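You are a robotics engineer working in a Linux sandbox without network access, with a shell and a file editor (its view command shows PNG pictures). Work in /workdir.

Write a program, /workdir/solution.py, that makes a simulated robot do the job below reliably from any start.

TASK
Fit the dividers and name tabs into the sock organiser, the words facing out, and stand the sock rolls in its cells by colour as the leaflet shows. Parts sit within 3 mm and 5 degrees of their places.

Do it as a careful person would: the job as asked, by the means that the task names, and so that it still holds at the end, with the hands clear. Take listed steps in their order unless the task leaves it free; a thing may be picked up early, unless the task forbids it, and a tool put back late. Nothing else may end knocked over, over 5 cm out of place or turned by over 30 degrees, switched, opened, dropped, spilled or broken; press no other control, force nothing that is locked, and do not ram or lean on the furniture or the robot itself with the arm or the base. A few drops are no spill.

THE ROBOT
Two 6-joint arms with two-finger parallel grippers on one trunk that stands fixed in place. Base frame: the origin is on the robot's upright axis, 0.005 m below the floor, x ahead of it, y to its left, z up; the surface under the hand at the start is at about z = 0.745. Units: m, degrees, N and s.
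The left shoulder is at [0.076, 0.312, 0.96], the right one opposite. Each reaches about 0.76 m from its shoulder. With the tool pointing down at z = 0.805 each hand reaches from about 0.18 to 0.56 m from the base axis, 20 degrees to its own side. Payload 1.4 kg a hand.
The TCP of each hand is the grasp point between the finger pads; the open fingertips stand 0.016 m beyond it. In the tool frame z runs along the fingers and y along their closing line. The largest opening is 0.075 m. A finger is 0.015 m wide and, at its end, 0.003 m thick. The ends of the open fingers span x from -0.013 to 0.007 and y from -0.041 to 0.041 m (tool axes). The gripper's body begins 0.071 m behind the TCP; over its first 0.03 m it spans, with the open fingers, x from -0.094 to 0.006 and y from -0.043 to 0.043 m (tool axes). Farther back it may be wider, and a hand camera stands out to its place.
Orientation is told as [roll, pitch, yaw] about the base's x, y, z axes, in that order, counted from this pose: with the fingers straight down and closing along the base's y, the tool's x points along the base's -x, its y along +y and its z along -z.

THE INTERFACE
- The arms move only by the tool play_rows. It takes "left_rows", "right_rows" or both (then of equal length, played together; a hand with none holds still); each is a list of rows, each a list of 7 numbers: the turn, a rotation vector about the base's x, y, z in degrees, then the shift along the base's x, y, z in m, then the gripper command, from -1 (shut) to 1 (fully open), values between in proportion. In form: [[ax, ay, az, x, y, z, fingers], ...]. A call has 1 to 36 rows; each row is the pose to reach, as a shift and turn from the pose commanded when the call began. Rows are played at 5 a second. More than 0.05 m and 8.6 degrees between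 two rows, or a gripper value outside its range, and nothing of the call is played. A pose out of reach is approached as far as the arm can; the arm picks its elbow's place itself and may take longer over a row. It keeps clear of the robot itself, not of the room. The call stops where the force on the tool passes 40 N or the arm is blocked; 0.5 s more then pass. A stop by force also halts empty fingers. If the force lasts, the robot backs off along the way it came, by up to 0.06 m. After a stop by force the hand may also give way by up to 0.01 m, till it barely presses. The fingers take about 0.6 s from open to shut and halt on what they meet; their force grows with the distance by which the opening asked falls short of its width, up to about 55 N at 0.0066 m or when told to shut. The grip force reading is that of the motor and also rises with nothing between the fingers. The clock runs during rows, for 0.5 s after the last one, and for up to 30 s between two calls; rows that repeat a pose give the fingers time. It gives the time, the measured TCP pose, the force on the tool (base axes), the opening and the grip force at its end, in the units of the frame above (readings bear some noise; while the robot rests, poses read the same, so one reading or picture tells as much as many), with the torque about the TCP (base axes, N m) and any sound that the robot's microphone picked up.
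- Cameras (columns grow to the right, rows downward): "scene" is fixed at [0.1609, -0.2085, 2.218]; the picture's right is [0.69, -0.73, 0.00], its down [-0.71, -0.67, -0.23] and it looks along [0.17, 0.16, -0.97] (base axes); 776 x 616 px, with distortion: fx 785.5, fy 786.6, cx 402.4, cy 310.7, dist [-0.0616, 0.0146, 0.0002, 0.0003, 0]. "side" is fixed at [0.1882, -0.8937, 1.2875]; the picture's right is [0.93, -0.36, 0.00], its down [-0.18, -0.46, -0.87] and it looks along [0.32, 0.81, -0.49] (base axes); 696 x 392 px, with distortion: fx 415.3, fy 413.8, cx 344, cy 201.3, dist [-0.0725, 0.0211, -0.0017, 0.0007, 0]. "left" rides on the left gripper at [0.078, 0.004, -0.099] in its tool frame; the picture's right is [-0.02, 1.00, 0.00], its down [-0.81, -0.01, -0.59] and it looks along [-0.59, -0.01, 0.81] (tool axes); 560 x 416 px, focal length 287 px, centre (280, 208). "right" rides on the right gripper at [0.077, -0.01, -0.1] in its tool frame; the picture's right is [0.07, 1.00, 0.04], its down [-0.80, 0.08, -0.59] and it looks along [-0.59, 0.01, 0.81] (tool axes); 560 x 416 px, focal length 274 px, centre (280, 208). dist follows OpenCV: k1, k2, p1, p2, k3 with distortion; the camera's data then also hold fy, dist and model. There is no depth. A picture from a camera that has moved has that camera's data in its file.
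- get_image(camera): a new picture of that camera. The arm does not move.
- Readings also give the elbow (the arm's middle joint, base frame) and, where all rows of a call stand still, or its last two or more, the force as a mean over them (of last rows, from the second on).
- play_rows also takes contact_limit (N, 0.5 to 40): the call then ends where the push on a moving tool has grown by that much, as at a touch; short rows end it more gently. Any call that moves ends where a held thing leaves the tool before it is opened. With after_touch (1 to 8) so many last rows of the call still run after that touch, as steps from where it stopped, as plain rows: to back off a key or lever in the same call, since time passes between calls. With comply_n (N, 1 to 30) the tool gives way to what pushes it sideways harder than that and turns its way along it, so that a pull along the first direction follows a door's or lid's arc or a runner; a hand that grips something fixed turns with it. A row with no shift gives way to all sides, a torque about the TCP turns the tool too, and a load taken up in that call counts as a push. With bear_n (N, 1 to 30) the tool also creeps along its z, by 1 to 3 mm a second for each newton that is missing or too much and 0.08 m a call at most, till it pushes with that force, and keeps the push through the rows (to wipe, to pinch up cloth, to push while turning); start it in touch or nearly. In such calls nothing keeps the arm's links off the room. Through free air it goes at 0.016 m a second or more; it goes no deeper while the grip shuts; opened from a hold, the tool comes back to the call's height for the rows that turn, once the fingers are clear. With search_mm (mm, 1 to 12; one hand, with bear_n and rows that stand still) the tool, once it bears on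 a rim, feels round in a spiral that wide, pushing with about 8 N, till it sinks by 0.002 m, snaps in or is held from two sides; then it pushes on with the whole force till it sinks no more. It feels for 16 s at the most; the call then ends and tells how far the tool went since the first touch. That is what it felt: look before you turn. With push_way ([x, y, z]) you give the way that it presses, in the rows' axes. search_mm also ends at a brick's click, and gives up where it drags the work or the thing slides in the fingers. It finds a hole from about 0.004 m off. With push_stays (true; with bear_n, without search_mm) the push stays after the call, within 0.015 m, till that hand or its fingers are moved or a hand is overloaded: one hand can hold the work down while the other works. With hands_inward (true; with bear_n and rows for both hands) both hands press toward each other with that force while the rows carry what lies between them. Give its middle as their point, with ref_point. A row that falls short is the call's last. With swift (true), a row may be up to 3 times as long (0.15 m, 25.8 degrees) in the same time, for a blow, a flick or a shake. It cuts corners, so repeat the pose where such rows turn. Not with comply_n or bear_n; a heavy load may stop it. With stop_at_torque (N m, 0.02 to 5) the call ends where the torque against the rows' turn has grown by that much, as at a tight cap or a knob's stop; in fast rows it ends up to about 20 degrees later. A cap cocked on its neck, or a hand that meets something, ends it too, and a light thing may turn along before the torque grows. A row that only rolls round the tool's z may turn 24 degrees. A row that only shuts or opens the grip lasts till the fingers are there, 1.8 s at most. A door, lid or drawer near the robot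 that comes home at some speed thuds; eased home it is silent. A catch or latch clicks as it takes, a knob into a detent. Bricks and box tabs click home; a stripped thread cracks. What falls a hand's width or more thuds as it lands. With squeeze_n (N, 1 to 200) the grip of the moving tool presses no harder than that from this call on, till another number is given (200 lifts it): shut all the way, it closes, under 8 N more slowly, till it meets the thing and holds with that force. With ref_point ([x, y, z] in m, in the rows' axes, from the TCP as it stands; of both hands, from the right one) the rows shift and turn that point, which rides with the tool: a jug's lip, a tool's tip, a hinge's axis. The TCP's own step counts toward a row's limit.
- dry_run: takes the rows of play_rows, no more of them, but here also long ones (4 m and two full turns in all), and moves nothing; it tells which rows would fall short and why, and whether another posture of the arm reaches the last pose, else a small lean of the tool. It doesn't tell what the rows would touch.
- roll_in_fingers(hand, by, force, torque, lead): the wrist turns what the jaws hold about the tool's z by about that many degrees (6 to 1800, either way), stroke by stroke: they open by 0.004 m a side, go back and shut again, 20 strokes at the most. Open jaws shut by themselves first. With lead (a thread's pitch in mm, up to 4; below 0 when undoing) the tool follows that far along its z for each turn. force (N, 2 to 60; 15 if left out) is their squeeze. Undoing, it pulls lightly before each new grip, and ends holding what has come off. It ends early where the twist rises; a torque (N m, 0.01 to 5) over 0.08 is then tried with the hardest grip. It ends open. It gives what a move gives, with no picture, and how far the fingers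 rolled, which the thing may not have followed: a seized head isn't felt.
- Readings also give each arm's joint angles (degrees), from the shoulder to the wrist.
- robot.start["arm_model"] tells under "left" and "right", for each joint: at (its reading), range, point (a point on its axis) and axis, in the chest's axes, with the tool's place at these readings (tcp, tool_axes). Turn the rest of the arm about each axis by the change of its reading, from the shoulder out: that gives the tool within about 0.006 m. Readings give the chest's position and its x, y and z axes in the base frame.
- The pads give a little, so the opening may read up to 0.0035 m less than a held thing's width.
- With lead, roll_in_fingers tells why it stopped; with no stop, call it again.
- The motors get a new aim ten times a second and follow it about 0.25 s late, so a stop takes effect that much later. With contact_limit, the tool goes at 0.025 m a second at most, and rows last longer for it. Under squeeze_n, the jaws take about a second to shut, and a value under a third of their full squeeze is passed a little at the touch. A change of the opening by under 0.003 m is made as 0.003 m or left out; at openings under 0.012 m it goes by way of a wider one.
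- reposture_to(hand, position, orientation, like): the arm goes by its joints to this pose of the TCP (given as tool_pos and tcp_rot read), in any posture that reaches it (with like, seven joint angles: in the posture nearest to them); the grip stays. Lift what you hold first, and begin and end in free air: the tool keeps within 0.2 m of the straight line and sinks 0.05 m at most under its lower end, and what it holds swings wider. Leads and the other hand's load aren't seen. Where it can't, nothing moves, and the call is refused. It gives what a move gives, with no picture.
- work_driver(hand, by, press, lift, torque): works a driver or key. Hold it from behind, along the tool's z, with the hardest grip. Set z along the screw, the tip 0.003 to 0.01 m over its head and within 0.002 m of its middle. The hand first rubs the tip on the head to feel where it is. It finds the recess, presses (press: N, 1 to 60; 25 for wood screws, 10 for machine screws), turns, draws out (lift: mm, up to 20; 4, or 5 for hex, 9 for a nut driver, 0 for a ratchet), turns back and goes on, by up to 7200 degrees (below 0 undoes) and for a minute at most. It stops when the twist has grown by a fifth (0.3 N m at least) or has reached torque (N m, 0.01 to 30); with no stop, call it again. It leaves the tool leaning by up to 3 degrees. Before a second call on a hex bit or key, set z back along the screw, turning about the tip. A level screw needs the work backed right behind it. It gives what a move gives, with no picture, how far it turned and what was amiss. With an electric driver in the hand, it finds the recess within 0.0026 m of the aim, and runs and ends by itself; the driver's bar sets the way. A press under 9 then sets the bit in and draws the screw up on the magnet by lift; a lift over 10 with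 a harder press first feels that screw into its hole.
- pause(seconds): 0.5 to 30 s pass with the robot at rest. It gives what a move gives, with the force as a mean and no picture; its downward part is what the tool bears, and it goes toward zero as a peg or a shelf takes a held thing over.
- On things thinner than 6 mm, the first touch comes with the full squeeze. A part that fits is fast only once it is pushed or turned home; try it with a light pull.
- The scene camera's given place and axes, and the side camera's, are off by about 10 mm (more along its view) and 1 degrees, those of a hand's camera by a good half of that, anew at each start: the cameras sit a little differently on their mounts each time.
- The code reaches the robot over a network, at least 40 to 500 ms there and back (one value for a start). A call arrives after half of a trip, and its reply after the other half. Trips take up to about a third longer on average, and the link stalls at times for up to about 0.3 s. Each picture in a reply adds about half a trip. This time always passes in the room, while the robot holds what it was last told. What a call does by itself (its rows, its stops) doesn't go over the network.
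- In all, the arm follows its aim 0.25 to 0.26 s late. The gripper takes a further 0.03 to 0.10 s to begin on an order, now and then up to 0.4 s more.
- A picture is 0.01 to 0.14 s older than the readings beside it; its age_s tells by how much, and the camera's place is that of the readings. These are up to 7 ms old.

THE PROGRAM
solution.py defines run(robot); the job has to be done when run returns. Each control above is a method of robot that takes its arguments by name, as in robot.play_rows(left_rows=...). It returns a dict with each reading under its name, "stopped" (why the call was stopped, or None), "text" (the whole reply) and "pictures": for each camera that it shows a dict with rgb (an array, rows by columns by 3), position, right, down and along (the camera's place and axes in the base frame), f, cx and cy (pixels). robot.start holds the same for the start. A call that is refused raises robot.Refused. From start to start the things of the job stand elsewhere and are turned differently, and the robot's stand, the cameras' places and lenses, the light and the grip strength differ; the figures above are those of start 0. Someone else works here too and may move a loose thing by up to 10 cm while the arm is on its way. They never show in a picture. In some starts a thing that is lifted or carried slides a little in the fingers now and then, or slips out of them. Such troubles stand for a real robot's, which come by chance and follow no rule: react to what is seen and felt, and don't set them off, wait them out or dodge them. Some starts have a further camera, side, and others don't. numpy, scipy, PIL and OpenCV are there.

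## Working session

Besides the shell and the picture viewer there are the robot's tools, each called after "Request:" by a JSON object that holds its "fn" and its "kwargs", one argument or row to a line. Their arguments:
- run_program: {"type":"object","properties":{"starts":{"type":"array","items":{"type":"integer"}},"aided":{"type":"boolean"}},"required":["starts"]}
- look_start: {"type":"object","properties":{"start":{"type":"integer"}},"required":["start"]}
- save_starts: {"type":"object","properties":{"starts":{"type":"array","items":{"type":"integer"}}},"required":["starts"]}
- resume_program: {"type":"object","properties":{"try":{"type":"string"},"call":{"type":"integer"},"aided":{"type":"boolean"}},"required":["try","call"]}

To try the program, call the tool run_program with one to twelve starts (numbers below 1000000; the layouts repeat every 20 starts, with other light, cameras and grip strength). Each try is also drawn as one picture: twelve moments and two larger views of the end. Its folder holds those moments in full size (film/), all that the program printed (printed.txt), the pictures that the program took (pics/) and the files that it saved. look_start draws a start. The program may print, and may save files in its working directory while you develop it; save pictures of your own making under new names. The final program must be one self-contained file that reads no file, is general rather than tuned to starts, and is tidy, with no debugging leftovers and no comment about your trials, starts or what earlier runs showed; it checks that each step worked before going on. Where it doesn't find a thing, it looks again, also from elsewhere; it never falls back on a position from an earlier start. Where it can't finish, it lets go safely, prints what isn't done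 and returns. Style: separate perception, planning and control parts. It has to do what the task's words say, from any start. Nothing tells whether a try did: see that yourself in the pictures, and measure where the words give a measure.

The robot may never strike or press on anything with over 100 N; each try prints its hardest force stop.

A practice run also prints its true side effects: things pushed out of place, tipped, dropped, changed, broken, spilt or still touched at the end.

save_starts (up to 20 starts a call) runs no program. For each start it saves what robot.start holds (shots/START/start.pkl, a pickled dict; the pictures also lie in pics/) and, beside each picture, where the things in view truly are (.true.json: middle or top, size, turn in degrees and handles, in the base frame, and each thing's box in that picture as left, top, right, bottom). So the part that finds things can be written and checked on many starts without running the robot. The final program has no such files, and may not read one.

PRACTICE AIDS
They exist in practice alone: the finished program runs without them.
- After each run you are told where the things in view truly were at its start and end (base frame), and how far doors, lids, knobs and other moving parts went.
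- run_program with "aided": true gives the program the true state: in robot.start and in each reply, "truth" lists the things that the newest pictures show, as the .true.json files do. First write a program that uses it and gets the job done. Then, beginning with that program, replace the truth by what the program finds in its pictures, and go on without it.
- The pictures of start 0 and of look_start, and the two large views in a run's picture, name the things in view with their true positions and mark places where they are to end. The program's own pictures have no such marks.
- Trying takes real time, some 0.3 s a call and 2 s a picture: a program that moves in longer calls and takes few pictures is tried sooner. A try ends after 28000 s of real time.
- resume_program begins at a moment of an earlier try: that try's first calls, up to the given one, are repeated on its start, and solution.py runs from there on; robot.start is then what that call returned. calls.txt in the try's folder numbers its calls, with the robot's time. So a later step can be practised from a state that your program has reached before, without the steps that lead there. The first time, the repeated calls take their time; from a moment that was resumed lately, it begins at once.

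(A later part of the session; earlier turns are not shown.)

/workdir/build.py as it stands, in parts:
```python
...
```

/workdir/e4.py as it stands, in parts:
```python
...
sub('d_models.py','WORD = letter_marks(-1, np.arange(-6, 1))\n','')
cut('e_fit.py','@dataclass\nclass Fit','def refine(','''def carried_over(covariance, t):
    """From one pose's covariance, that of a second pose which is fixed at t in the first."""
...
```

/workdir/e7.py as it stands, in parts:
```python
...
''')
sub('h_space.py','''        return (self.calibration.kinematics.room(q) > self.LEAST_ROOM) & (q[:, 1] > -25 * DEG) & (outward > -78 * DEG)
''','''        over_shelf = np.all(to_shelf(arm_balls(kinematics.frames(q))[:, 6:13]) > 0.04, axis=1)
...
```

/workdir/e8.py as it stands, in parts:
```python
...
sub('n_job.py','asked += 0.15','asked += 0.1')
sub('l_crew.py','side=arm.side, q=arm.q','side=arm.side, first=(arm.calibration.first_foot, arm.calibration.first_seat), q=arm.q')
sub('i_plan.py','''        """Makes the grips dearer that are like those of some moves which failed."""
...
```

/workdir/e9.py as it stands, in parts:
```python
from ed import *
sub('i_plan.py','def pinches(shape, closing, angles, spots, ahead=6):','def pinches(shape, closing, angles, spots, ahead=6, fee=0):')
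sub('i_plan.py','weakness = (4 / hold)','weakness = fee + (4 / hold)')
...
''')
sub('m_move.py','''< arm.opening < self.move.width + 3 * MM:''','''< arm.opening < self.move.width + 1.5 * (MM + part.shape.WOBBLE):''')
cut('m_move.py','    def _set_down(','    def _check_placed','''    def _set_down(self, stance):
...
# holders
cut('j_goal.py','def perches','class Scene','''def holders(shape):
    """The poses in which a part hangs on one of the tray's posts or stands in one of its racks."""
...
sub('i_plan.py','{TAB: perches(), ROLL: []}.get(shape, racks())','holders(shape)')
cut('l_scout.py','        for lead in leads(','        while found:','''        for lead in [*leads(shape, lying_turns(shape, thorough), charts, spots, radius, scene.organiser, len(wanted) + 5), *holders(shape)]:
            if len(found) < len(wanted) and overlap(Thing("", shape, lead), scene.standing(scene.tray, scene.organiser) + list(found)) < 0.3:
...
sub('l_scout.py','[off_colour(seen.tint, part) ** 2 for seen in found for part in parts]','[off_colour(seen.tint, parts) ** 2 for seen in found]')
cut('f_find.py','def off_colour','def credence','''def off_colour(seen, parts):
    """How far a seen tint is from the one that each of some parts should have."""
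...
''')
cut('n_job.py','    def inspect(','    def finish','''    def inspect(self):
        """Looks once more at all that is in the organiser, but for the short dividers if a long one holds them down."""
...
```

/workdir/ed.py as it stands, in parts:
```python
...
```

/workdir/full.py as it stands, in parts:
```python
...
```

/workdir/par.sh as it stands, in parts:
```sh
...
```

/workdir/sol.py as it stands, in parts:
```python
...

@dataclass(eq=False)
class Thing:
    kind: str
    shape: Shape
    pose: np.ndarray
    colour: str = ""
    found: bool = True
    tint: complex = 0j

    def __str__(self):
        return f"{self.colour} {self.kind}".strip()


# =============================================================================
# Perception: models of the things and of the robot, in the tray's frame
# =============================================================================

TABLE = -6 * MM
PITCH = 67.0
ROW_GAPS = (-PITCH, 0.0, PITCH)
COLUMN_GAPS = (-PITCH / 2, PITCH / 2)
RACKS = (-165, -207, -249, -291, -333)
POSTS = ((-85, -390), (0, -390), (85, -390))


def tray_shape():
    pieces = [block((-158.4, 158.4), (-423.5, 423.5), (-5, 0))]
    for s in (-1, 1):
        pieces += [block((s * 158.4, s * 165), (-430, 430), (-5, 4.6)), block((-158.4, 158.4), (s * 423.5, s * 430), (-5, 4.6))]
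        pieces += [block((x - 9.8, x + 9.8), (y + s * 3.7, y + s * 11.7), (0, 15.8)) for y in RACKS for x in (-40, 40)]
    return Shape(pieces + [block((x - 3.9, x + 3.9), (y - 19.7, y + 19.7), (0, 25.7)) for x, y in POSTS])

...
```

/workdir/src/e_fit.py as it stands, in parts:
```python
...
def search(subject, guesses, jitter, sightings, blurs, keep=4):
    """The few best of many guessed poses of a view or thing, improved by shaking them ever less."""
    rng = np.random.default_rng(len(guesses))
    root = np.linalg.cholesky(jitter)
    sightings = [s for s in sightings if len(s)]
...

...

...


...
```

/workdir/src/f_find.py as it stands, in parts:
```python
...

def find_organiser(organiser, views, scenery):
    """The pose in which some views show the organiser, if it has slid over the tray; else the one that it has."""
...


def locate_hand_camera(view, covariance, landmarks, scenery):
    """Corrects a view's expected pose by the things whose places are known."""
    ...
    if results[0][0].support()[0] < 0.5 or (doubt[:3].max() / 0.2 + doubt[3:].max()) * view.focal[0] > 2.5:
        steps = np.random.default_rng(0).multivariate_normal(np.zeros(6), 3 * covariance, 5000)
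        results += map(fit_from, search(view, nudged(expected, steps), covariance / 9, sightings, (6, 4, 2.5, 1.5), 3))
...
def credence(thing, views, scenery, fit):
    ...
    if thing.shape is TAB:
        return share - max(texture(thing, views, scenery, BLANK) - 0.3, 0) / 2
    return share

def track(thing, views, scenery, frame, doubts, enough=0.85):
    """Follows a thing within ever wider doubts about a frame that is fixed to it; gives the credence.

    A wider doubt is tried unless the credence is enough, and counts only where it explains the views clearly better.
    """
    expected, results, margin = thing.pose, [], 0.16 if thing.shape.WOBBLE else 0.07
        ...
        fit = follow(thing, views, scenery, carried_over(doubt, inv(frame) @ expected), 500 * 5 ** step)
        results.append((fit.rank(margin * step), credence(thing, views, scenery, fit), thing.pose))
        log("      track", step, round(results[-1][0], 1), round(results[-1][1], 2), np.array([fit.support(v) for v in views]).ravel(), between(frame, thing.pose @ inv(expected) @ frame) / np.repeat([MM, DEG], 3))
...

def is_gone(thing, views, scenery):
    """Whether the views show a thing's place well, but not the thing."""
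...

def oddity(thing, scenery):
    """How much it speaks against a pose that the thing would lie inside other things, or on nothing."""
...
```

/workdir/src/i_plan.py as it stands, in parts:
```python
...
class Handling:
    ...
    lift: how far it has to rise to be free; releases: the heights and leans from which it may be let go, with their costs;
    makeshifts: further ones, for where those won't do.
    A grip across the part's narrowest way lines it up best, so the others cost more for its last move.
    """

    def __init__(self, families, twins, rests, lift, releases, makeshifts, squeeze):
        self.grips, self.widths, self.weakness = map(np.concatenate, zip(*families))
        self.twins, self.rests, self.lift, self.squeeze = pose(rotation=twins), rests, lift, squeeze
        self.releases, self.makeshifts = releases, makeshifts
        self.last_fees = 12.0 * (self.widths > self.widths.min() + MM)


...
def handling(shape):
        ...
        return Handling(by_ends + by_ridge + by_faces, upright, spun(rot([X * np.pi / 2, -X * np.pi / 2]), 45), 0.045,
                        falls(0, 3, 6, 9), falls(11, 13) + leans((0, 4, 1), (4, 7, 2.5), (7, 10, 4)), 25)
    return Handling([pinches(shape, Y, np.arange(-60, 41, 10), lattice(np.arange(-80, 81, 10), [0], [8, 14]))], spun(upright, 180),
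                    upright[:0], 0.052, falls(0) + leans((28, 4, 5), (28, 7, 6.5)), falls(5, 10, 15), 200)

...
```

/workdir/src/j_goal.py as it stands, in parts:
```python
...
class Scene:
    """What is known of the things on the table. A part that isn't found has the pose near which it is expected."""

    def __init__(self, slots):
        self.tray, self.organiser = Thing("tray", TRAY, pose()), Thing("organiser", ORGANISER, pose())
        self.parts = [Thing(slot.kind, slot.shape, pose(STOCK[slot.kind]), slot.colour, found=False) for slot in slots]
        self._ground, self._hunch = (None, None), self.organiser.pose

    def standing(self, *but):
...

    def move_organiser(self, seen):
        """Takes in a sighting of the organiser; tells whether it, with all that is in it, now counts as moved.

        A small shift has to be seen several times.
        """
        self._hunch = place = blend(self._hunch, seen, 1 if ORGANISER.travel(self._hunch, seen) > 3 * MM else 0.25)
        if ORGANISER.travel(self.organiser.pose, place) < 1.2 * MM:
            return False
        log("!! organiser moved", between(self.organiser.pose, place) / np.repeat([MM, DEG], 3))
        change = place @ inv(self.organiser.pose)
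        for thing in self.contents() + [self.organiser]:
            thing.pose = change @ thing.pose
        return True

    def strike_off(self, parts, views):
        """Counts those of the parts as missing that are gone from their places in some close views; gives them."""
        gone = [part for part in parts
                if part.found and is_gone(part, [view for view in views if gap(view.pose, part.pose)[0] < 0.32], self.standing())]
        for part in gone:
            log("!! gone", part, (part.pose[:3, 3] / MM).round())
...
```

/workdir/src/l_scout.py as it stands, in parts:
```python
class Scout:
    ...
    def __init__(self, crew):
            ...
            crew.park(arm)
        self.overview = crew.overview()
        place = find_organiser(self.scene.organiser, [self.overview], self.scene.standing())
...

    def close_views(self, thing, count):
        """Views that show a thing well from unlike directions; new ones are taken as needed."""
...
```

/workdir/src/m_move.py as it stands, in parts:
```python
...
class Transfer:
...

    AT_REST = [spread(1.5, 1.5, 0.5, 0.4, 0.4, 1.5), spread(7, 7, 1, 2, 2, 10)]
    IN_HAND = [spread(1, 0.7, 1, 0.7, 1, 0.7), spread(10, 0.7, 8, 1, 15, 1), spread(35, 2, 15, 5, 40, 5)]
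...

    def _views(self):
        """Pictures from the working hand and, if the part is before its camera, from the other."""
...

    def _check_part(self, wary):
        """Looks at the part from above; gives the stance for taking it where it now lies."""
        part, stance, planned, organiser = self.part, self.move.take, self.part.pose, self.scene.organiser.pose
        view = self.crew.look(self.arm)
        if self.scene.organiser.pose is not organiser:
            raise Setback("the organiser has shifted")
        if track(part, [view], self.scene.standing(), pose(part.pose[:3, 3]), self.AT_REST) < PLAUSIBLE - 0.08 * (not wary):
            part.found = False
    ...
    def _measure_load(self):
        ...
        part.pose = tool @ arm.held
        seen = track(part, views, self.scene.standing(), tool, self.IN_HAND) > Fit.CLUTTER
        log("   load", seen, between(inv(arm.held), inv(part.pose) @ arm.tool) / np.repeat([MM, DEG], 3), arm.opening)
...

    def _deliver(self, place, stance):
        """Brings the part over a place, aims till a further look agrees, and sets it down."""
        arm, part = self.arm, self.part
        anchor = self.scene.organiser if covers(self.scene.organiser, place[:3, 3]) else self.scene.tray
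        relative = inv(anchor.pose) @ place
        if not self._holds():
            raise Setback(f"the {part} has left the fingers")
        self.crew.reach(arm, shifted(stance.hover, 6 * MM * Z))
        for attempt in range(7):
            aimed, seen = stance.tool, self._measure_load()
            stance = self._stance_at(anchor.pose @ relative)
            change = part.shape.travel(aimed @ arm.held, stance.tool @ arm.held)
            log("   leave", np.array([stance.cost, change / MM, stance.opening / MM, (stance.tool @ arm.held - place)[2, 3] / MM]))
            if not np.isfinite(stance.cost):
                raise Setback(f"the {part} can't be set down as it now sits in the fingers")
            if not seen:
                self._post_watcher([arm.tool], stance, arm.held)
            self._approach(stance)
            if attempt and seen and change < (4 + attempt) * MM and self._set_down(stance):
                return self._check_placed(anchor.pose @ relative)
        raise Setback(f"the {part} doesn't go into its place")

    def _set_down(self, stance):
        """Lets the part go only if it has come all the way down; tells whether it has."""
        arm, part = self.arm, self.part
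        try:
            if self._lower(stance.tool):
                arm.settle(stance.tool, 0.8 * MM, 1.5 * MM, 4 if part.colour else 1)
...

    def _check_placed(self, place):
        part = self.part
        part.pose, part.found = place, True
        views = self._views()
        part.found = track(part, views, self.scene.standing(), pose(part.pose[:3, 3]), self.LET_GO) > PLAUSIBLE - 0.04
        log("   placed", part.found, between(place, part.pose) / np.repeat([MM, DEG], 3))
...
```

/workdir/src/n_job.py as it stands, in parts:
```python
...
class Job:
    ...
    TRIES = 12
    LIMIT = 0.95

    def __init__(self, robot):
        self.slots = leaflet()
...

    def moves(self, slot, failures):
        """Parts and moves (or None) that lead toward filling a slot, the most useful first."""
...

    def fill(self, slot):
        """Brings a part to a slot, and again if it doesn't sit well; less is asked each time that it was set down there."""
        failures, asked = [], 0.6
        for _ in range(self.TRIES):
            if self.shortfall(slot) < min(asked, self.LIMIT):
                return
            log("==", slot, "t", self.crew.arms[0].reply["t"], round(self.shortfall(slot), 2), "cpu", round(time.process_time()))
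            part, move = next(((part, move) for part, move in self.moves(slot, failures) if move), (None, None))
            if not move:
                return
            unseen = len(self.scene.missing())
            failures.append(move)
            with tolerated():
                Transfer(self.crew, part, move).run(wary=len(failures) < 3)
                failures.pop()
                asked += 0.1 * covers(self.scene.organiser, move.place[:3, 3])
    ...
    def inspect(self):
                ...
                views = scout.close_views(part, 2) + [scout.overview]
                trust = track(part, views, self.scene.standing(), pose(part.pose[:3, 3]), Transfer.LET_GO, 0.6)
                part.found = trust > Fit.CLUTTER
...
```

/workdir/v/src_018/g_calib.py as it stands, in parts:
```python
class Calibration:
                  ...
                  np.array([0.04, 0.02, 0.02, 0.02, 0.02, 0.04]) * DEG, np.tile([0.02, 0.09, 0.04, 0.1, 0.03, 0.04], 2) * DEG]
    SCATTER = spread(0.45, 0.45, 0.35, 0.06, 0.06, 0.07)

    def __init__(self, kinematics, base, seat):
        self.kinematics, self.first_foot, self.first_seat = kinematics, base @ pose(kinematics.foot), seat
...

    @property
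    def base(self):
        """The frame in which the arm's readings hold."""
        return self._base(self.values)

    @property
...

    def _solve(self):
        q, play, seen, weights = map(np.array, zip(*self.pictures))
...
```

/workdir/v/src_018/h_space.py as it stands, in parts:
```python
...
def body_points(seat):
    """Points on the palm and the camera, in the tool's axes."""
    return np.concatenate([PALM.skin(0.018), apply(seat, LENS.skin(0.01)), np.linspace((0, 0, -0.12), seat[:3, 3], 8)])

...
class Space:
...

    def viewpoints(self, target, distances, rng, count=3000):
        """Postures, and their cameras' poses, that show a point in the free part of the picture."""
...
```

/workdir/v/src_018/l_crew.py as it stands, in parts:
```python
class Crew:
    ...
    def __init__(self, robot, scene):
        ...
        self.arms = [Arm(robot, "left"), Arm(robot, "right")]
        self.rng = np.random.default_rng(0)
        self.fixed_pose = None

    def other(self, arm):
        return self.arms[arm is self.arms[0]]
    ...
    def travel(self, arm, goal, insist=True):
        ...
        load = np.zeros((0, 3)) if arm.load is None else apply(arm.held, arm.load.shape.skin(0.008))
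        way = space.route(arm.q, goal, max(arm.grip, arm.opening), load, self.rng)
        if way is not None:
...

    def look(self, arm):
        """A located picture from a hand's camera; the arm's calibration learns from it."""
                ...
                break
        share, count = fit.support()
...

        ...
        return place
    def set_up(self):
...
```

```bash
cd /workdir && cp -r src v/src_019 && cat > e10.py <<'E'
from ed import *
cut('f_find.py','def find_organiser','def locate_hand_camera','''def find_slid(thing, view, scenery):
    """The pose in which an overview shows the tray or the organiser; one far from the expected has to fit clearly better."""
    near, far = (Thing(thing.kind, thing.shape, thing.pose) for _ in range(2))
    others = [other for other in scenery if other is not thing]
    fits = {near: refine({near: (thing.pose, spread(0.5, 0.5, 0.01, 0.001, 0.001, 0.2))}, [(view, near)], others, (4, 2.5, 1.5)),
            far: follow(far, [view], others, spread(50, 50, 0.01, 0.001, 0.001, 1.6 / thing.shape.radius), 20000)}
    best = far if fits[far].rank(0.04) > fits[near].rank() else near
    return best.pose if fits[best].support()[0] > PLAUSIBLE and fits[best].merit() > 15 else thing.pose


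''')
sub('f_find.py','''        return share - max(texture(thing, views, scenery, BLANK) - 0.3, 0) / 2''','''        facing = [view for view in views if abs(unit(apply(inv(thing.pose), view.pose[:3, 3]))[1]) > 0.35]
        return share - max(texture(thing, facing, scenery, BLANK) - 0.3, 0) / 2''')
sub('f_find.py','''    A wider doubt is tried unless the credence is enough, and counts only where it explains the views clearly better.
''','''    A wider doubt is tried unless the credence is enough. It counts only where it explains the views clearly better,
    and so does a pose that reaches into the tray or the organiser.
''')
sub('f_find.py','fit.rank(margin * step)','fit.rank(margin * step + intrusion(thing, scenery) / 0.01)')
sub('f_find.py','''def oddity(''','''def intrusion(thing, scenery):
    """How much deeper than the models' errors allow a thing would reach into the tray or the organiser."""
    fixtures = [other for other in scenery if other.shape in (TRAY, ORGANISER)]
    return max(-clearances(thing, thing.shape.skin(0.002), fixtures).min() - MM - 2 * thing.shape.WOBBLE, 0)


def oddity(''')
sub('g_calib.py','''    def _solve(self):''','''    def change_frame(self, change):
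        """Carries all that was learnt over into the frame of a tray that has been moved."""
        self.first_foot = change @ self.first_foot
        self.pictures = [(q, play, change @ camera, weight) for q, play, camera, weight in self.pictures]

    def _solve(self):''')
sub('g_calib.py','''    SCATTER = spread(0.45, 0.45, 0.35, 0.06, 0.06, 0.07)
''','''    SCATTER = spread(0.45, 0.45, 0.35, 0.06, 0.06, 0.07)
    ENOUGH_PICTURES = 8
''')
sub('h_space.py','''    return np.concatenate([PALM.skin(0.018), apply(seat, LENS.skin(0.01)), np''','''    housing = lattice([-14, 0, 14], [-14, 0, 14], [-25, -12, 1, 14]) * MM
    return np.concatenate([PALM.skin(0.018), apply(seat, housing), np''')
sub('j_goal.py','''        self._ground, self._hunch = (None, None), self.organiser.pose
''','''        self.upsets = 0
        self._ground, self._hunch = (None, None), self.organiser.pose
''')
sub('j_goal.py','''A part that isn't found has the pose near which it is expected."""''','''A part that isn't found has the pose near which it is expected.

    upsets counts how often the tray or the organiser has been found moved.
    """''')
cut('j_goal.py','    def move_organiser','    def strike_off','''    def move_organiser(self, seen):
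        """Takes in a sighting of the organiser, which carries its contents along. A small shift has to be seen several times."""
        hunch = blend(self._hunch, seen, 1 if ORGANISER.travel(self._hunch, seen) > 3 * MM else 0.25)
        self._hunch = place = level(*hunch[:2, 3], 0, heading(hunch))
        if ORGANISER.travel(self.organiser.pose, place) > 1.2 * MM:
            log("!! organiser moved", between(self.organiser.pose, place) / np.repeat([MM, DEG], 3))
            for part in self.contents():
                part.pose = place @ inv(self.organiser.pose) @ part.pose
            self.organiser.pose = place
            self.upsets += 1

    def change_frame(self, change):
        """Goes over to the frame of a tray that has been moved; only what lies beside it gets a new pose."""
        for part in self.parts:
            if not covers(self.tray, part.pose[:3, 3]):
                part.pose = change @ part.pose
        self.upsets += 1

''')
cut('l_crew.py','    def look(self, arm):','        share, count = fit.support()','''    def take_bearings(self):
        """Gives an overview, and follows the tray and the organiser if it shows that they have been moved."""
        scene, view = self.scene, self.overview()
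        place = find_slid(scene.tray, view, [])
        if TRAY.travel(pose(), place) > 2.5 * MM:
            log("!! tray moved", between(pose(), place) / np.repeat([MM, DEG], 3))
            view.pose = self.fixed_pose = inv(place) @ self.fixed_pose
            for knowledge in [scene] + [arm.calibration for arm in self.arms]:
                knowledge.change_frame(inv(place))
        place = find_slid(scene.organiser, view, scene.standing())
        if ORGANISER.travel(scene.organiser.pose, place) > 3 * MM:
            scene.move_organiser(place)
        return view

    def look(self, arm):
        """A located picture from a hand's camera; the arm's calibration learns from it. A doubtful one is checked by an overview."""
        view, other, scene = self.picture(arm.side), self.other(arm), self.scene
        landmarks, untried = [scene.tray, scene.organiser], len(arm.calibration.pictures) < Calibration.ENOUGH_PICTURES
        view.pose = arm.tool @ arm.calibration.seat
        view.blocked = (view.silhouette(arm.hand(), 4 if len(arm.calibration.pictures) > 4 else 16)
                        | view.silhouette(other.hand(), 4) | view.silhouette(other.links(), 6))
        for last in (False, False, True):
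            for carrier in self.arms:
                if carrier.load:
                    carrier.load.pose = carrier.tool @ carrier.held
            expected, covariance = arm.calibration.camera(arm.q, arm.play)
            view.pose = expected
            fit = locate_hand_camera(view, covariance, landmarks, scene.standing())
            located, upsets = view.pose, scene.upsets
            if not last and (untried or min(map(fit.merit, landmarks)) < -3 or gap(expected, located)[0] > 3 * MM):
                self.take_bearings()
            if not last and scene.upsets == upsets:
                scene.move_organiser(self._organiser_in(view, expected, covariance))
            if scene.upsets == upsets:
                break
''')
cut('l_crew.py','    def _organiser_in','        place, scene.organiser.pose =','''    def _organiser_in(self, view, expected, covariance):
        """Where a hand camera's view puts the organiser."""
        scene, before = self.scene, self.scene.organiser.pose
        refine({view: (expected, 4 * covariance), scene.organiser: (before, spread(0.7, 0.7, 0.01, 0.001, 0.001, 0.25))},
               [(view, scene.tray), (view, scene.organiser)], scene.standing(), (3, 1.5), 4)
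''')
sub('l_crew.py','find_organiser(self.scene.organiser, [view], [])','find_slid(self.scene.organiser, view, [])')
sub('l_crew.py','len(calibration.pictures) >= 8','len(calibration.pictures) >= Calibration.ENOUGH_PICTURES')
cut('l_scout.py','        self.overview = crew.overview()','    def close_views','''        self.overview = crew.take_bearings()

''')
# transfer
cut('m_move.py','    def _views(self):','    def _check_part','''    def _is_watched(self):
        ahead = apply(inv(self.watcher.tool @ self.watcher.calibration.seat), self.arm.tool[:3, 3])
        return unit(ahead)[2] > 0.75 and ahead[2] < 0.5

    def _views(self):
        """A picture from the working hand, and one from the other if that sees it, or else an overview."""
        return [self.crew.look(self.arm), self.crew.look(self.watcher) if self._is_watched() else self.crew.overview()]

''')
sub('m_move.py','''planned, organiser = self.part, self.move.take, self.part.pose, self.scene.organiser.pose''','''planned, upsets = self.part, self.move.take, self.part.pose, self.scene.upsets''')
sub('m_move.py','''        if self.scene.organiser.pose is not organiser:
            raise Setback("the organiser has shifted")''','''        if self.scene.upsets > upsets:
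            raise Setback("the tray or the organiser has shifted")''')
cut('m_move.py','    def _deliver','    def _set_down','''    def _deliver(self, place, stance):
        """Brings the part over a place, aims till a further look agrees, and sets it down; if it is held up, a little aside."""
        arm, part, probes = self.arm, self.part, itertools.cycle(self.ways.probes)
        anchor = self.scene.organiser if covers(self.scene.organiser, place[:3, 3]) else self.scene.tray
        relative, probe = inv(anchor.pose) @ place, next(probes)
        if not self._holds():
            raise Setback(f"the {part} has left the fingers")
        self.crew.reach(arm, shifted(stance.hover, 6 * MM * Z))
        if not self._is_watched():
            self._post_watcher([arm.tool], stance, arm.held)
        for attempt in range(9):
            aimed, upsets, seen = stance.tool, self.scene.upsets, self._measure_load()
            stance = self._stance_at(anchor.pose @ relative @ probe)
            change = part.shape.travel(aimed @ arm.held, stance.tool @ arm.held)
            log("   leave", np.array([stance.cost, change / MM, stance.opening / MM, (stance.tool @ arm.held - place)[2, 3] / MM]))
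            if not np.isfinite(stance.cost):
                raise Setback(f"the {part} can't be set down as it now sits in the fingers")
            if not seen:
                self._post_watcher([arm.tool], stance, arm.held)
            self._approach(stance)
            if attempt and seen and change < (4 + attempt) * MM and self.scene.upsets == upsets:
                if self._set_down(stance):
                    return self._check_placed(anchor, relative)
                probe = next(probes)
        raise Setback(f"the {part} doesn't go into its place")

''')
cut('m_move.py','    def _check_placed','        views = self._views()','''    def _check_placed(self, place):
        part = self.part
        part.pose, part.found = place, True
''')
sub('m_move.py','self._check_placed(anchor, relative)','self._check_placed(anchor.pose @ relative)')
sub('i_plan.py','''    makeshifts: further ones, for where those won't do.
''','''    makeshifts: further ones, for where those won't do; probes: how far (mm) along and across it to aim aside if it is held up.
''')
sub('i_plan.py','releases, makeshifts, squeeze):','releases, makeshifts, squeeze, probes=()):')
sub('i_plan.py','''        self.releases, self.makeshifts = releases, makeshifts
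''','''        self.releases, self.makeshifts = releases, makeshifts
        self.probes = [level(along * MM, across * MM, 0, 0) for along, across in ((0, 0), *probes)]
''')
sub('i_plan.py','''(7, 10, 4)), 25)''','''(7, 10, 4)), 25,
                        [(0, 1.3), (0, -1.3), (0, 2.6), (0, -2.6)])''')
sub('i_plan.py','''falls(5, 10, 15), 200)''','''falls(5, 10, 15), 200,
                    [(1.4, 0), (-1.4, 0), (0, 1.2), (0, -1.2), (2.8, 0), (-2.8, 0)])''')
cut('n_job.py','    def fill(self, slot):','            unseen = len','''    def fill(self, slot):
        """Brings a part to a slot, and again if it doesn't sit well; less is asked each time that it was set down there."""
        failures, asked, looked_again = [], 0.6, False
        for _ in range(self.TRIES):
            if self.shortfall(slot) < min(asked, self.LIMIT) or self.crew.clock > self.PATIENCE:
                return
            log("==", slot, "t", self.crew.clock, round(self.shortfall(slot), 2), "cpu", round(time.process_time()))
            part, move = next(((part, move) for part, move in self.moves(slot, failures) if move), (None, None))
            if not move and (looked_again or self.shortfall(slot) < self.LIMIT):
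                return
            looked_again = not move
            if looked_again:
                self.look_again(slot)
                continue
''')
sub('n_job.py','''    def moves(self, slot, failures):''','''    def look_again(self, slot):
        """Finds anew the parts that could fill a slot."""
        for part in self.loose_parts(slot):
            part.found = np.isinf(self.misplacement(part, slot))
        self.survey()

    def moves(self, slot, failures):''')
sub('n_job.py','''    LIMIT = 0.95
''','''    LIMIT = 0.95
    PATIENCE = 4000.0
''')
sub('l_crew.py','''    def other(self, arm):''','''    @property
    def clock(self):
        return max(arm.reply["t"] for arm in self.arms)

    def other(self, arm):''')
E
python3 e10.py && python3 build.py && sed -n 1,200p src/c_shape.py | grep -n "def \|WOBBLE" ; grep -n "def heading" -A3 src/a_geom.py
cat > t63.py <<'E'
# tray finder on overviews with arms in the way; the move is faked by shifting the camera's pose
from lib1 import *
import sys,sol
sol.log=lambda *a:None
rng=np.random.default_rng(1)
for r in sys.argv[1:]:
    L=runlog(r+'/');S=[n for n,e in enumerate(L) if 'side' not in e and 'org' in e and (n<165 or '120' not in r)];out=[];t0=time.time()
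    for n in S[::len(S)//10+1]:
        e=L[n];v=mkview(e);p0=v.pose;er=[]
        for d in (0,.006,.03,.1):
            a=rng.choice([np.pi/2,-np.pi/2,rng.uniform(0,7)]);T=level(d*np.cos(a),d*np.sin(a),0,rng.normal()*d*20*DEG);v.pose=T@p0
            er.append(TRAY.travel(T,find_slid(BASE[0],v,[]))/MM)
        out.append('/'.join(f'{x:.1f}' for x in er) if max(er)>1 else f'{max(er):.1f}')
    print(r,len(S),*out,round((time.time()-t0)/len(out)/4,1))
E
./par.sh t63.py "019_start120 019_start131 018_start105" "019_start124 019_start123 017_start2"
```

```text
1:def block(xs, ys, zs):
6:def prism(outline, axis, bounds):
16:    WOBBLE = 0.0
18:    def __init__(self, pieces, rough=False):
31:    def _creases(hull):
37:    def _sample_edges(self, lines):
52:    def edges(self, eye):
57:    def skin(self, spacing):
73:    def core(self):
79:    def aspect(self, index, count=48):
91:    def distance(self, points, limit):
103:    def travel(self, a, b):
107:    def hides(self, eye, points):
124:    WOBBLE = 1.0 * MM
126:    def __init__(self, radius, height, end_radius, side_height):
132:    def edges(self, eye):
147:    def __str__(self):
85:def heading(t):
86-    return np.arctan2(t[..., 1, 0], t[..., 0, 0])
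87-
88-
019_start120 9 0.1 0.2 0.1 0.1 0.2 0.2 0.2/0.2/0.2/101.6 0.2 0.1 0.6
019_start131 30 0.1 0.2 0.2 0.2 0.1 0.3 0.4 0.4 0.6
018_start105 6 0.1 0.0 0.0 0.2 0.1 0.1 0.6
019_start124 42 0.1 0.1 0.2 0.2 0.4 0.6 0.4 0.4 0.4 0.6
019_start123 9 0.1 0.1 0.1 0.1 0.1 0.2 0.3 0.3 0.2 0.7
017_start2 17 0.1 0.0 0.1 0.2 0.2 0.2 0.2 0.2 0.2 0.6
```

```bash
cd /workdir && python3 - <<'E'
from ed import *
sub('f_find.py','np.random.default_rng(0).multivariate','CHANCE.multivariate',0)
sub('f_find.py','radius), 20000)','radius), 40000)')
sub('e_fit.py','''    rng = np.random.default_rng(len(guesses))
''','')
sub('e_fit.py','rng.normal','CHANCE.normal')
for a,b in ((', rng)',')'),(', rng, count',', count'),('rng.','CHANCE.')): sub('h_space.py',a,b,0)
sub('l_crew.py','''        self.rng = np.random.default_rng(0)
''','')
sub('l_crew.py',', self.rng)',')',0)
E
sed -n 1,36p src/a_geom.py; grep -n "rng" src/*
```

```text
import contextlib
import functools
import itertools
from dataclasses import dataclass

import cv2
import numpy as np
from scipy import ndimage
from scipy.optimize import linear_sum_assignment
from scipy.sparse.csgraph import dijkstra
from scipy.spatial import ConvexHull, cKDTree
from scipy.spatial.transform import Rotation

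# =============================================================================
# Geometry: poses are 4 x 4 matrices, lengths are metres, angles are radians
# =============================================================================

MM = 0.001
DEG = np.pi / 180
X, Y, Z = np.eye(3)
TOOL_DOWN = np.diag([-1.0, 1.0, -1.0])


def rot(vector):
    """Rotation matrix (or matrices) of a rotation vector."""
    return Rotation.from_rotvec(np.array(vector, float).reshape(-1, 3)).as_matrix().reshape(np.shape(vector) + (3,))


def rotvec(matrix):
    return Rotation.from_matrix(np.array(matrix).reshape(-1, 3, 3)).as_rotvec().reshape(np.shape(matrix)[:-1])


def unit(v):
    return v / np.maximum(np.linalg.norm(v, axis=-1, keepdims=True), 1e-12)


src/c_shape.py:75:        rng = np.random.default_rng(0)
src/c_shape.py:76:        return np.concatenate([rng.dirichlet(np.full(len(piece), 2 / len(piece)), 100) @ piece for piece in self.pieces])
src/c_shape.py:84:        skin = skin[np.random.default_rng(0).permutation(len(skin))[np.arange(count) % len(skin)]] * 0.85
```

```bash
cd /workdir && python3 - <<'E'
from ed import *
sub('a_geom.py','TOOL_DOWN = np.diag([-1.0, 1.0, -1.0])\n','TOOL_DOWN = np.diag([-1.0, 1.0, -1.0])\nCHANCE = np.random.default_rng(0)\n')
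E
python3 build.py; cat > t64.py <<'E'
# replays hover checks and placed checks of tabs (or dividers) with the present track
from lib1 import *
import sys,sol,re
sol.log=lambda *a:None
kind=sys.argv[1];f1=lambda v:'['+' '.join(f'{x:.0f}' for x in v)+']'
for r in sys.argv[2:]:
    L=runlog(r+'/');H=[];Pl=[]
    for b in open(f'runs/{r}/printed.txt').read().split('\n== ')[1:]:
        if kind not in b.split('\n')[0]: continue
        lines=[l.strip() for l in b.split('\n')];looks=[]
        first=True
        for k,l in enumerate(lines):
            if l.startswith('look'): looks=(looks if lines[k-1].startswith('look') else [])+[int(l.split()[1])]
            hover=first and l.startswith('track 0');placed=l.startswith('placed')
            if not(hover or placed) or looks[-1]>=len(L) or ('120' in r and looks[0]>168): continue
            first=False;e=L[looks[0]];V=[mkview(L[n]) for n in looks];P=parts(e);B=[BASE[0],Thing('o',ORGANISER,e['org'])]
            t=min([p for p in P if kind in p.kind],key=lambda p:np.linalg.norm((p.pose-e['tool'])[:2,3]));p0=t.pose
            tr=track(t,V,B+P,pose(p0[:3,3]),Transfer.AT_REST if hover else Transfer.LET_GO);d=mmdeg(between(p0,t.pose))
            (H if hover else Pl).append(f'{tr:.2f}'+(f'#{looks[0]}'+f1(d) if np.abs(d).max()>2.5 or tr<.43 else ''))
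    print(r[9:],'hover',*H,'\n    placed',*Pl)
E
./par.sh t64.py "tab 019_start120 019_start131 018_start105 019_start127" "tab 019_start124 019_start123 019_start121 018_start106"
```

```text
120 hover 0.65 0.71 0.53#168[-1 -2 -1 3 -1 3] 
    placed 0.65#161[0 -0 -2 -4 -1 1] 0.83
131 hover 0.71 0.59 0.76 0.53 0.51 0.54 0.56 0.78 0.55 
    placed 0.69 0.60 0.60 0.71 0.60#168[-4 -0 0 1 -1 -0] 0.54 0.76 0.63
105 hover 0.87 0.77 0.69 0.87 0.86 0.79 
    placed 0.72 0.83 0.73 0.86 0.79 0.78
127 hover 0.67 0.75 0.70 0.88 0.90 0.62 0.67 
    placed 0.67 0.71 0.61 0.81 0.75
124 hover 0.65#116[-0 -0 -0 1 -3 0] 0.69 0.59 0.67#134[-0 -0 -0 -1 -3 0] 0.57#140[-3 -0 0 -1 2 1] 0.56 0.57 0.65 0.79 0.81 0.69#310[-1 -0 -1 0 3 -0] 0.80 
    placed 0.54 0.67 0.62#139[-2 0 3 0 -4 -1] 0.61#152[1 0 4 0 -4 -2] 0.53 0.82 0.76#309[-1 0 2 0 -4 -0] 0.79 0.76
123 hover 0.62 0.56 0.70 0.77 0.75 0.64 
    placed 0.63 0.63 0.59 0.70 0.69#127[2 -0 2 0 -4 -1]
121 hover 0.71 0.73 0.74 0.75 0.67 0.74 0.75 
    placed 0.60 0.81#92[0 -0 3 -4 2 0] 0.81#97[4 -0 0 -0 0 1] 0.71 0.68 0.73 0.47
106 hover 0.63 0.82 0.76#109[1 0 1 -0 -3 -0] 0.73 0.62#124[-0 -0 -0 -1 -4 0] 0.72 0.70#139[-0 -1 -1 -1 -3 1] 0.65 0.63 
    placed 0.64#102[-1 0 -7 3 0 0] 0.68 0.56 0.66 0.61 0.65 0.61 0.59
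```

```bash
cd /workdir && cat > t65.py <<'E'
from lib1 import *
import sys,sol
ims=[]
for a in sys.argv[1:]:
    r,n=a.split(':');n=int(n);L=runlog(r+'/');e=L[n];P=parts(e);B=[BASE[0],Thing('o',ORGANISER,e['org'])]
    t=min([p for p in P if 'tab' in p.kind],key=lambda p:np.linalg.norm((p.pose-e['tool'])[:2,3]))
    for k in (n,n+1): ims.append(cropdraw(mkview(L[k]),t.pose[:3,3],[t],B+P,30,330))
save('a.png',grid(ims,4))
E
python3 t65.py 019_start124:152 019_start124:309 019_start123:127 019_start121:92
```

```text
(no output)
```

View /workdir/v/a.png

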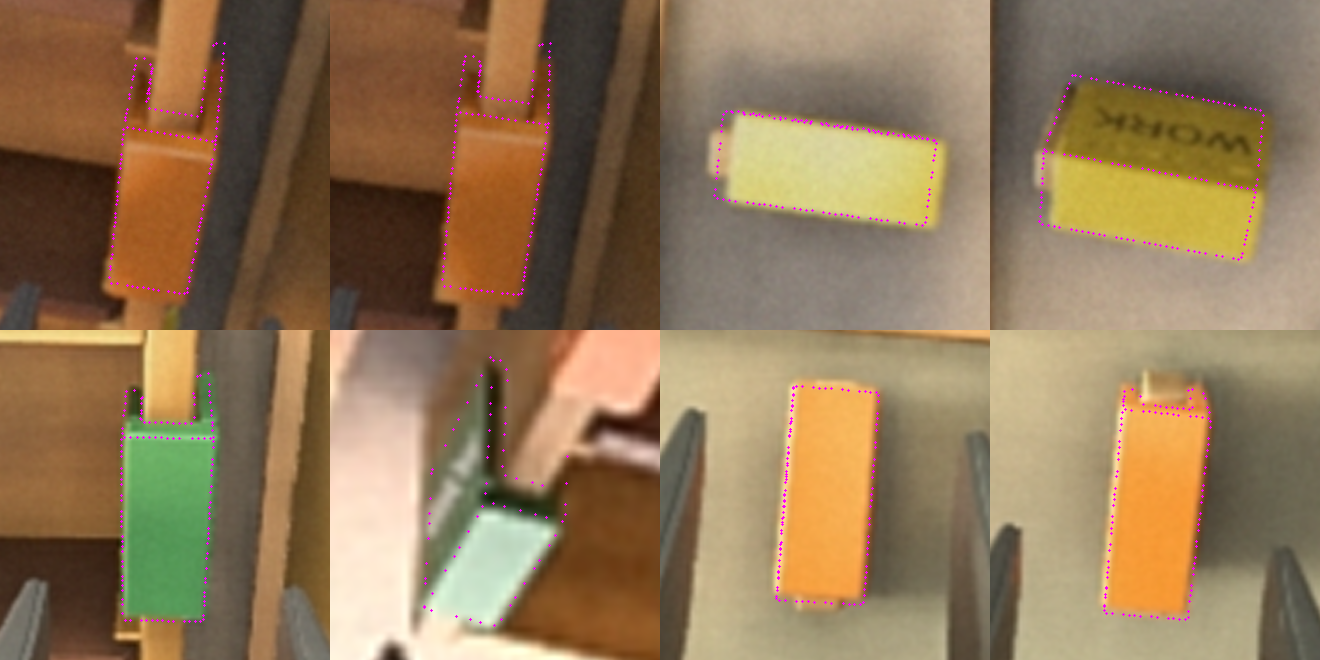

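```bash
cd /workdir && python3 - <<'E'
from ed import *
cut('f_find.py','def track(','def is_gone','''@dataclass
class Doubt:
    """How far a thing may be from its expected pose: ever wider covariances, each of which has to fit better by the margin."""
    steps: list
    margin: float


UNTOUCHED = Doubt([spread(1.5, 1.5, 0.5, 0.4, 0.4, 1.5), spread(7, 7, 1, 2, 2, 10)], 0.08)
IN_HAND = Doubt([spread(1, 0.7, 1, 0.7, 1, 0.7), spread(10, 0.7, 8, 1, 15, 1), spread(35, 2, 15, 5, 40, 5)], 0.07)
LET_GO = Doubt([spread(2, 2, 0.3, 0.25, 0.25, 1.5), spread(4, 4, 8, 8, 8, 8)], 0.17)


def track(thing, views, scenery, doubt, tool=None, enough=0.85):
    """Follows a thing within a doubt, which holds in level axes or in those of the tool that has it; gives the credence.

    A wider step is tried unless the credence is enough. Poses that reach into the tray or the organiser count less.
    """
    expected, results, margin = thing.pose, [], max(doubt.margin, 0.16 * (thing.shape is ROLL))
    frame = pose(expected[:3, 3]) if tool is None else tool
    for step, covariance in enumerate(doubt.steps):
        thing.pose = expected
        fit = follow(thing, views, scenery, carried_over(covariance, inv(frame) @ expected), 500 * 5 ** step)
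        results.append((fit.rank(margin * step + intrusion(thing, scenery) / 0.01), credence(thing, views, scenery, fit), thing.pose))
        log("      track", step, round(results[-1][0], 1), round(results[-1][1], 2), np.array([fit.support(v) for v in views]).ravel(), between(frame, thing.pose @ inv(expected) @ frame) / np.repeat([MM, DEG], 3))
        _, trust, thing.pose = max(results, key=lambda result: result[0])
        if trust > (PLAUSIBLE + 0.08 if step else enough):
            break
    return trust


''')
cut('m_move.py','    AT_REST =','    HELD_UP','')
sub('m_move.py','pose(part.pose[:3, 3]), self.AT_REST','UNTOUCHED')
sub('m_move.py','pose(part.pose[:3, 3]), self.LET_GO','LET_GO')
sub('m_move.py','tool, self.IN_HAND','IN_HAND, tool')
sub('n_job.py','pose(part.pose[:3, 3]), Transfer.LET_GO, 0.6','LET_GO, enough=0.6')
E
sed -i 's/pose(p0\[:3,3\]),Transfer.AT_REST if hover else Transfer.LET_GO/UNTOUCHED if hover else LET_GO/;s/.hover.,\*H,.\\n    placed./"placed"/' t64.py; python3 build.py; ./par.sh t64.py "tab 019_start120 019_start131 019_start127" "tab 019_start124 019_start123 019_start121 018_start106";  ./par.sh t64.py "divider 019_start120 019_start131 019_start127" "divider 019_start124 019_start123 017_start2"; cat t44.py | head -20
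```

```text
120 placed 0.63 0.76
131 placed 0.69 0.60 0.61 0.58 0.54#168[-4 -0 0 0 -0 -0] 0.54 0.69 0.57
127 placed 0.67 0.70 0.61 0.80 0.74
124 placed 0.51 0.67 0.56#139[-5 -0 0 -0 0 -1] 0.61#152[1 0 4 0 -4 -2] 0.52 0.75 0.72 0.70 0.75
123 placed 0.57 0.62 0.59 0.69 0.63
121 placed 0.59 0.81#92[0 -0 3 -4 2 0] 0.81#97[4 -0 0 -0 0 1] 0.71 0.68 0.72 0.43
106 placed 0.54#102[-1 -0 -7 0 -0 0] 0.67 0.56 0.66 0.60 0.65 0.60 0.59
120 placed 0.62 0.55 0.59 0.61 0.51 0.54 0.53 0.53
131 placed 0.61 0.64#77[-3 0 0 2 -0 -0] 0.62 0.55 0.51 0.52 0.55
127 placed 0.70 0.70 0.73 0.74 0.75
124 placed 0.61 0.65 0.67 0.68 0.67 0.71 0.68
123 placed 0.57 0.81 0.72 0.67 0.70 0.77
2 placed 0.71 0.64 0.66 0.71 0.77
# feasibility of face grips (B) and end grips (A) at the wall and at the posts
from lib1 import *
import sol,sys
sol.log=lambda *a:None
w=handling(TAB);B=w.widths<.02
for i in map(int,sys.argv[1:]):
    W,th,cal=ideal(i);sl=leaflet();g=Ground(BASE+[Thing('d',s.shape,s.pose) for s in sl[:5]]);line=''
    for k,P in enumerate([s.pose for s in sl[5:8]]+holders(TAB)):
        c=np.array([stances(Space(cal[a],g),w,w.grips,w.widths,P).cost+w.weakness for a in cal])
        line+=f" {c[0,B].min():.1f},{c[1,B].min():.1f}" if k<3 else f" B{c[:,B].min():.1f}/A{c[:,~B].min():.1f}"
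        if k==2: line+=' |'
    print(i,W[:3,3].round(3),round(heading(W)/DEG),line.replace('inf','-'),flush=True)
```

```bash
cd /workdir && ./par.sh t44.py "0 1 2 3 8" "9 10 11 12 18"; cat dev.py
```

```text
0 [ 0.49 -0.01  0.75] -6  0.8,0.8 0.8,0.8 0.8,0.8 | B0.8/A3.3 B0.8/A3.2 B0.8/A3.3 B0.8/A3.2 B0.8/A3.5 B0.8/A3.4
1 [ 0.36 -0.07  0.74] -7  0.8,0.8 0.9,0.9 -,- | B0.8/A4.2 B0.8/A4.3 B0.8/A3.3 B0.8/A3.2 B0.8/A3.3 B0.8/A3.2
2 [0.44 0.07 0.74] -4  0.8,0.8 0.8,0.8 0.8,0.8 | B0.8/A3.3 B0.8/A3.2 B0.8/A3.3 B0.8/A3.2 B0.8/A3.3 B0.8/A3.2
3 [0.49 0.08 0.75] 2  0.8,0.8 0.8,0.8 0.8,0.8 | B0.8/A3.3 B0.8/A3.2 B0.8/A3.4 B0.8/A3.2 B-/A3.6 B-/A3.5
8 [0.45 0.06 0.75] -6  0.8,0.8 0.8,0.8 0.8,0.8 | B0.8/A3.3 B0.8/A3.2 B0.8/A3.3 B0.8/A3.2 B0.8/A3.3 B0.8/A3.2
9 [0.45 0.03 0.74] 7  0.8,0.8 0.8,0.8 0.8,0.8 | B0.8/A3.3 B0.8/A3.2 B0.8/A3.4 B0.8/A3.2 B0.9/A3.6 B0.9/A3.5
10 [0.41 0.1  0.75] 6  0.8,0.8 0.8,0.8 0.8,0.8 | B0.8/A3.3 B0.8/A3.2 B0.8/A3.3 B0.8/A3.2 B0.8/A3.4 B0.8/A3.4
11 [0.52 0.02 0.74] 2  0.8,0.8 0.8,0.8 0.8,0.8 | B0.8/A3.3 B0.8/A3.2 B0.8/A3.4 B0.8/A3.4 B-/A4.2 B-/A4.1
12 [0.43 0.08 0.74] -2  0.8,0.8 0.8,0.8 0.8,0.8 | B0.8/A3.3 B0.8/A3.2 B0.8/A3.3 B0.8/A3.2 B0.8/A3.3 B0.8/A3.2
18 [0.5  0.02 0.75] 2  0.8,0.8 0.8,0.8 0.8,0.8 | B0.8/A3.3 B0.8/A3.2 B0.8/A3.4 B0.8/A3.3 B-/A3.9 B-/A3.8


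import pickle,time
np.set_printoptions(precision=2,suppress=True,linewidth=170)
KEPT=[]
def log(*a): print(*a)
def keep(name,view,**more):
    KEPT.append(dict(name=name,picture=dict(rgb=cv2.imencode('.png',view.rgb)[1],f=view.focal[0],fy=view.focal[1],cx=view.centre[0]+.5,cy=view.centre[1]+.5,dist=view.dist,position=view.told[:3,3],right=view.told[:3,0],down=view.told[:3,1],along=view.told[:3,2]),pose=view.pose,blocked=np.packbits(view.blocked),**more))
```

```bash
cd /workdir && python3 build.py full.py && python3 -m pyflakes solution.py 2>/dev/null | head; rm -f runs/019_start120/log_all.pkl; df -h . | tail -1
```

```text
/dev/vda        252G  7.7G   74G  10% /
```

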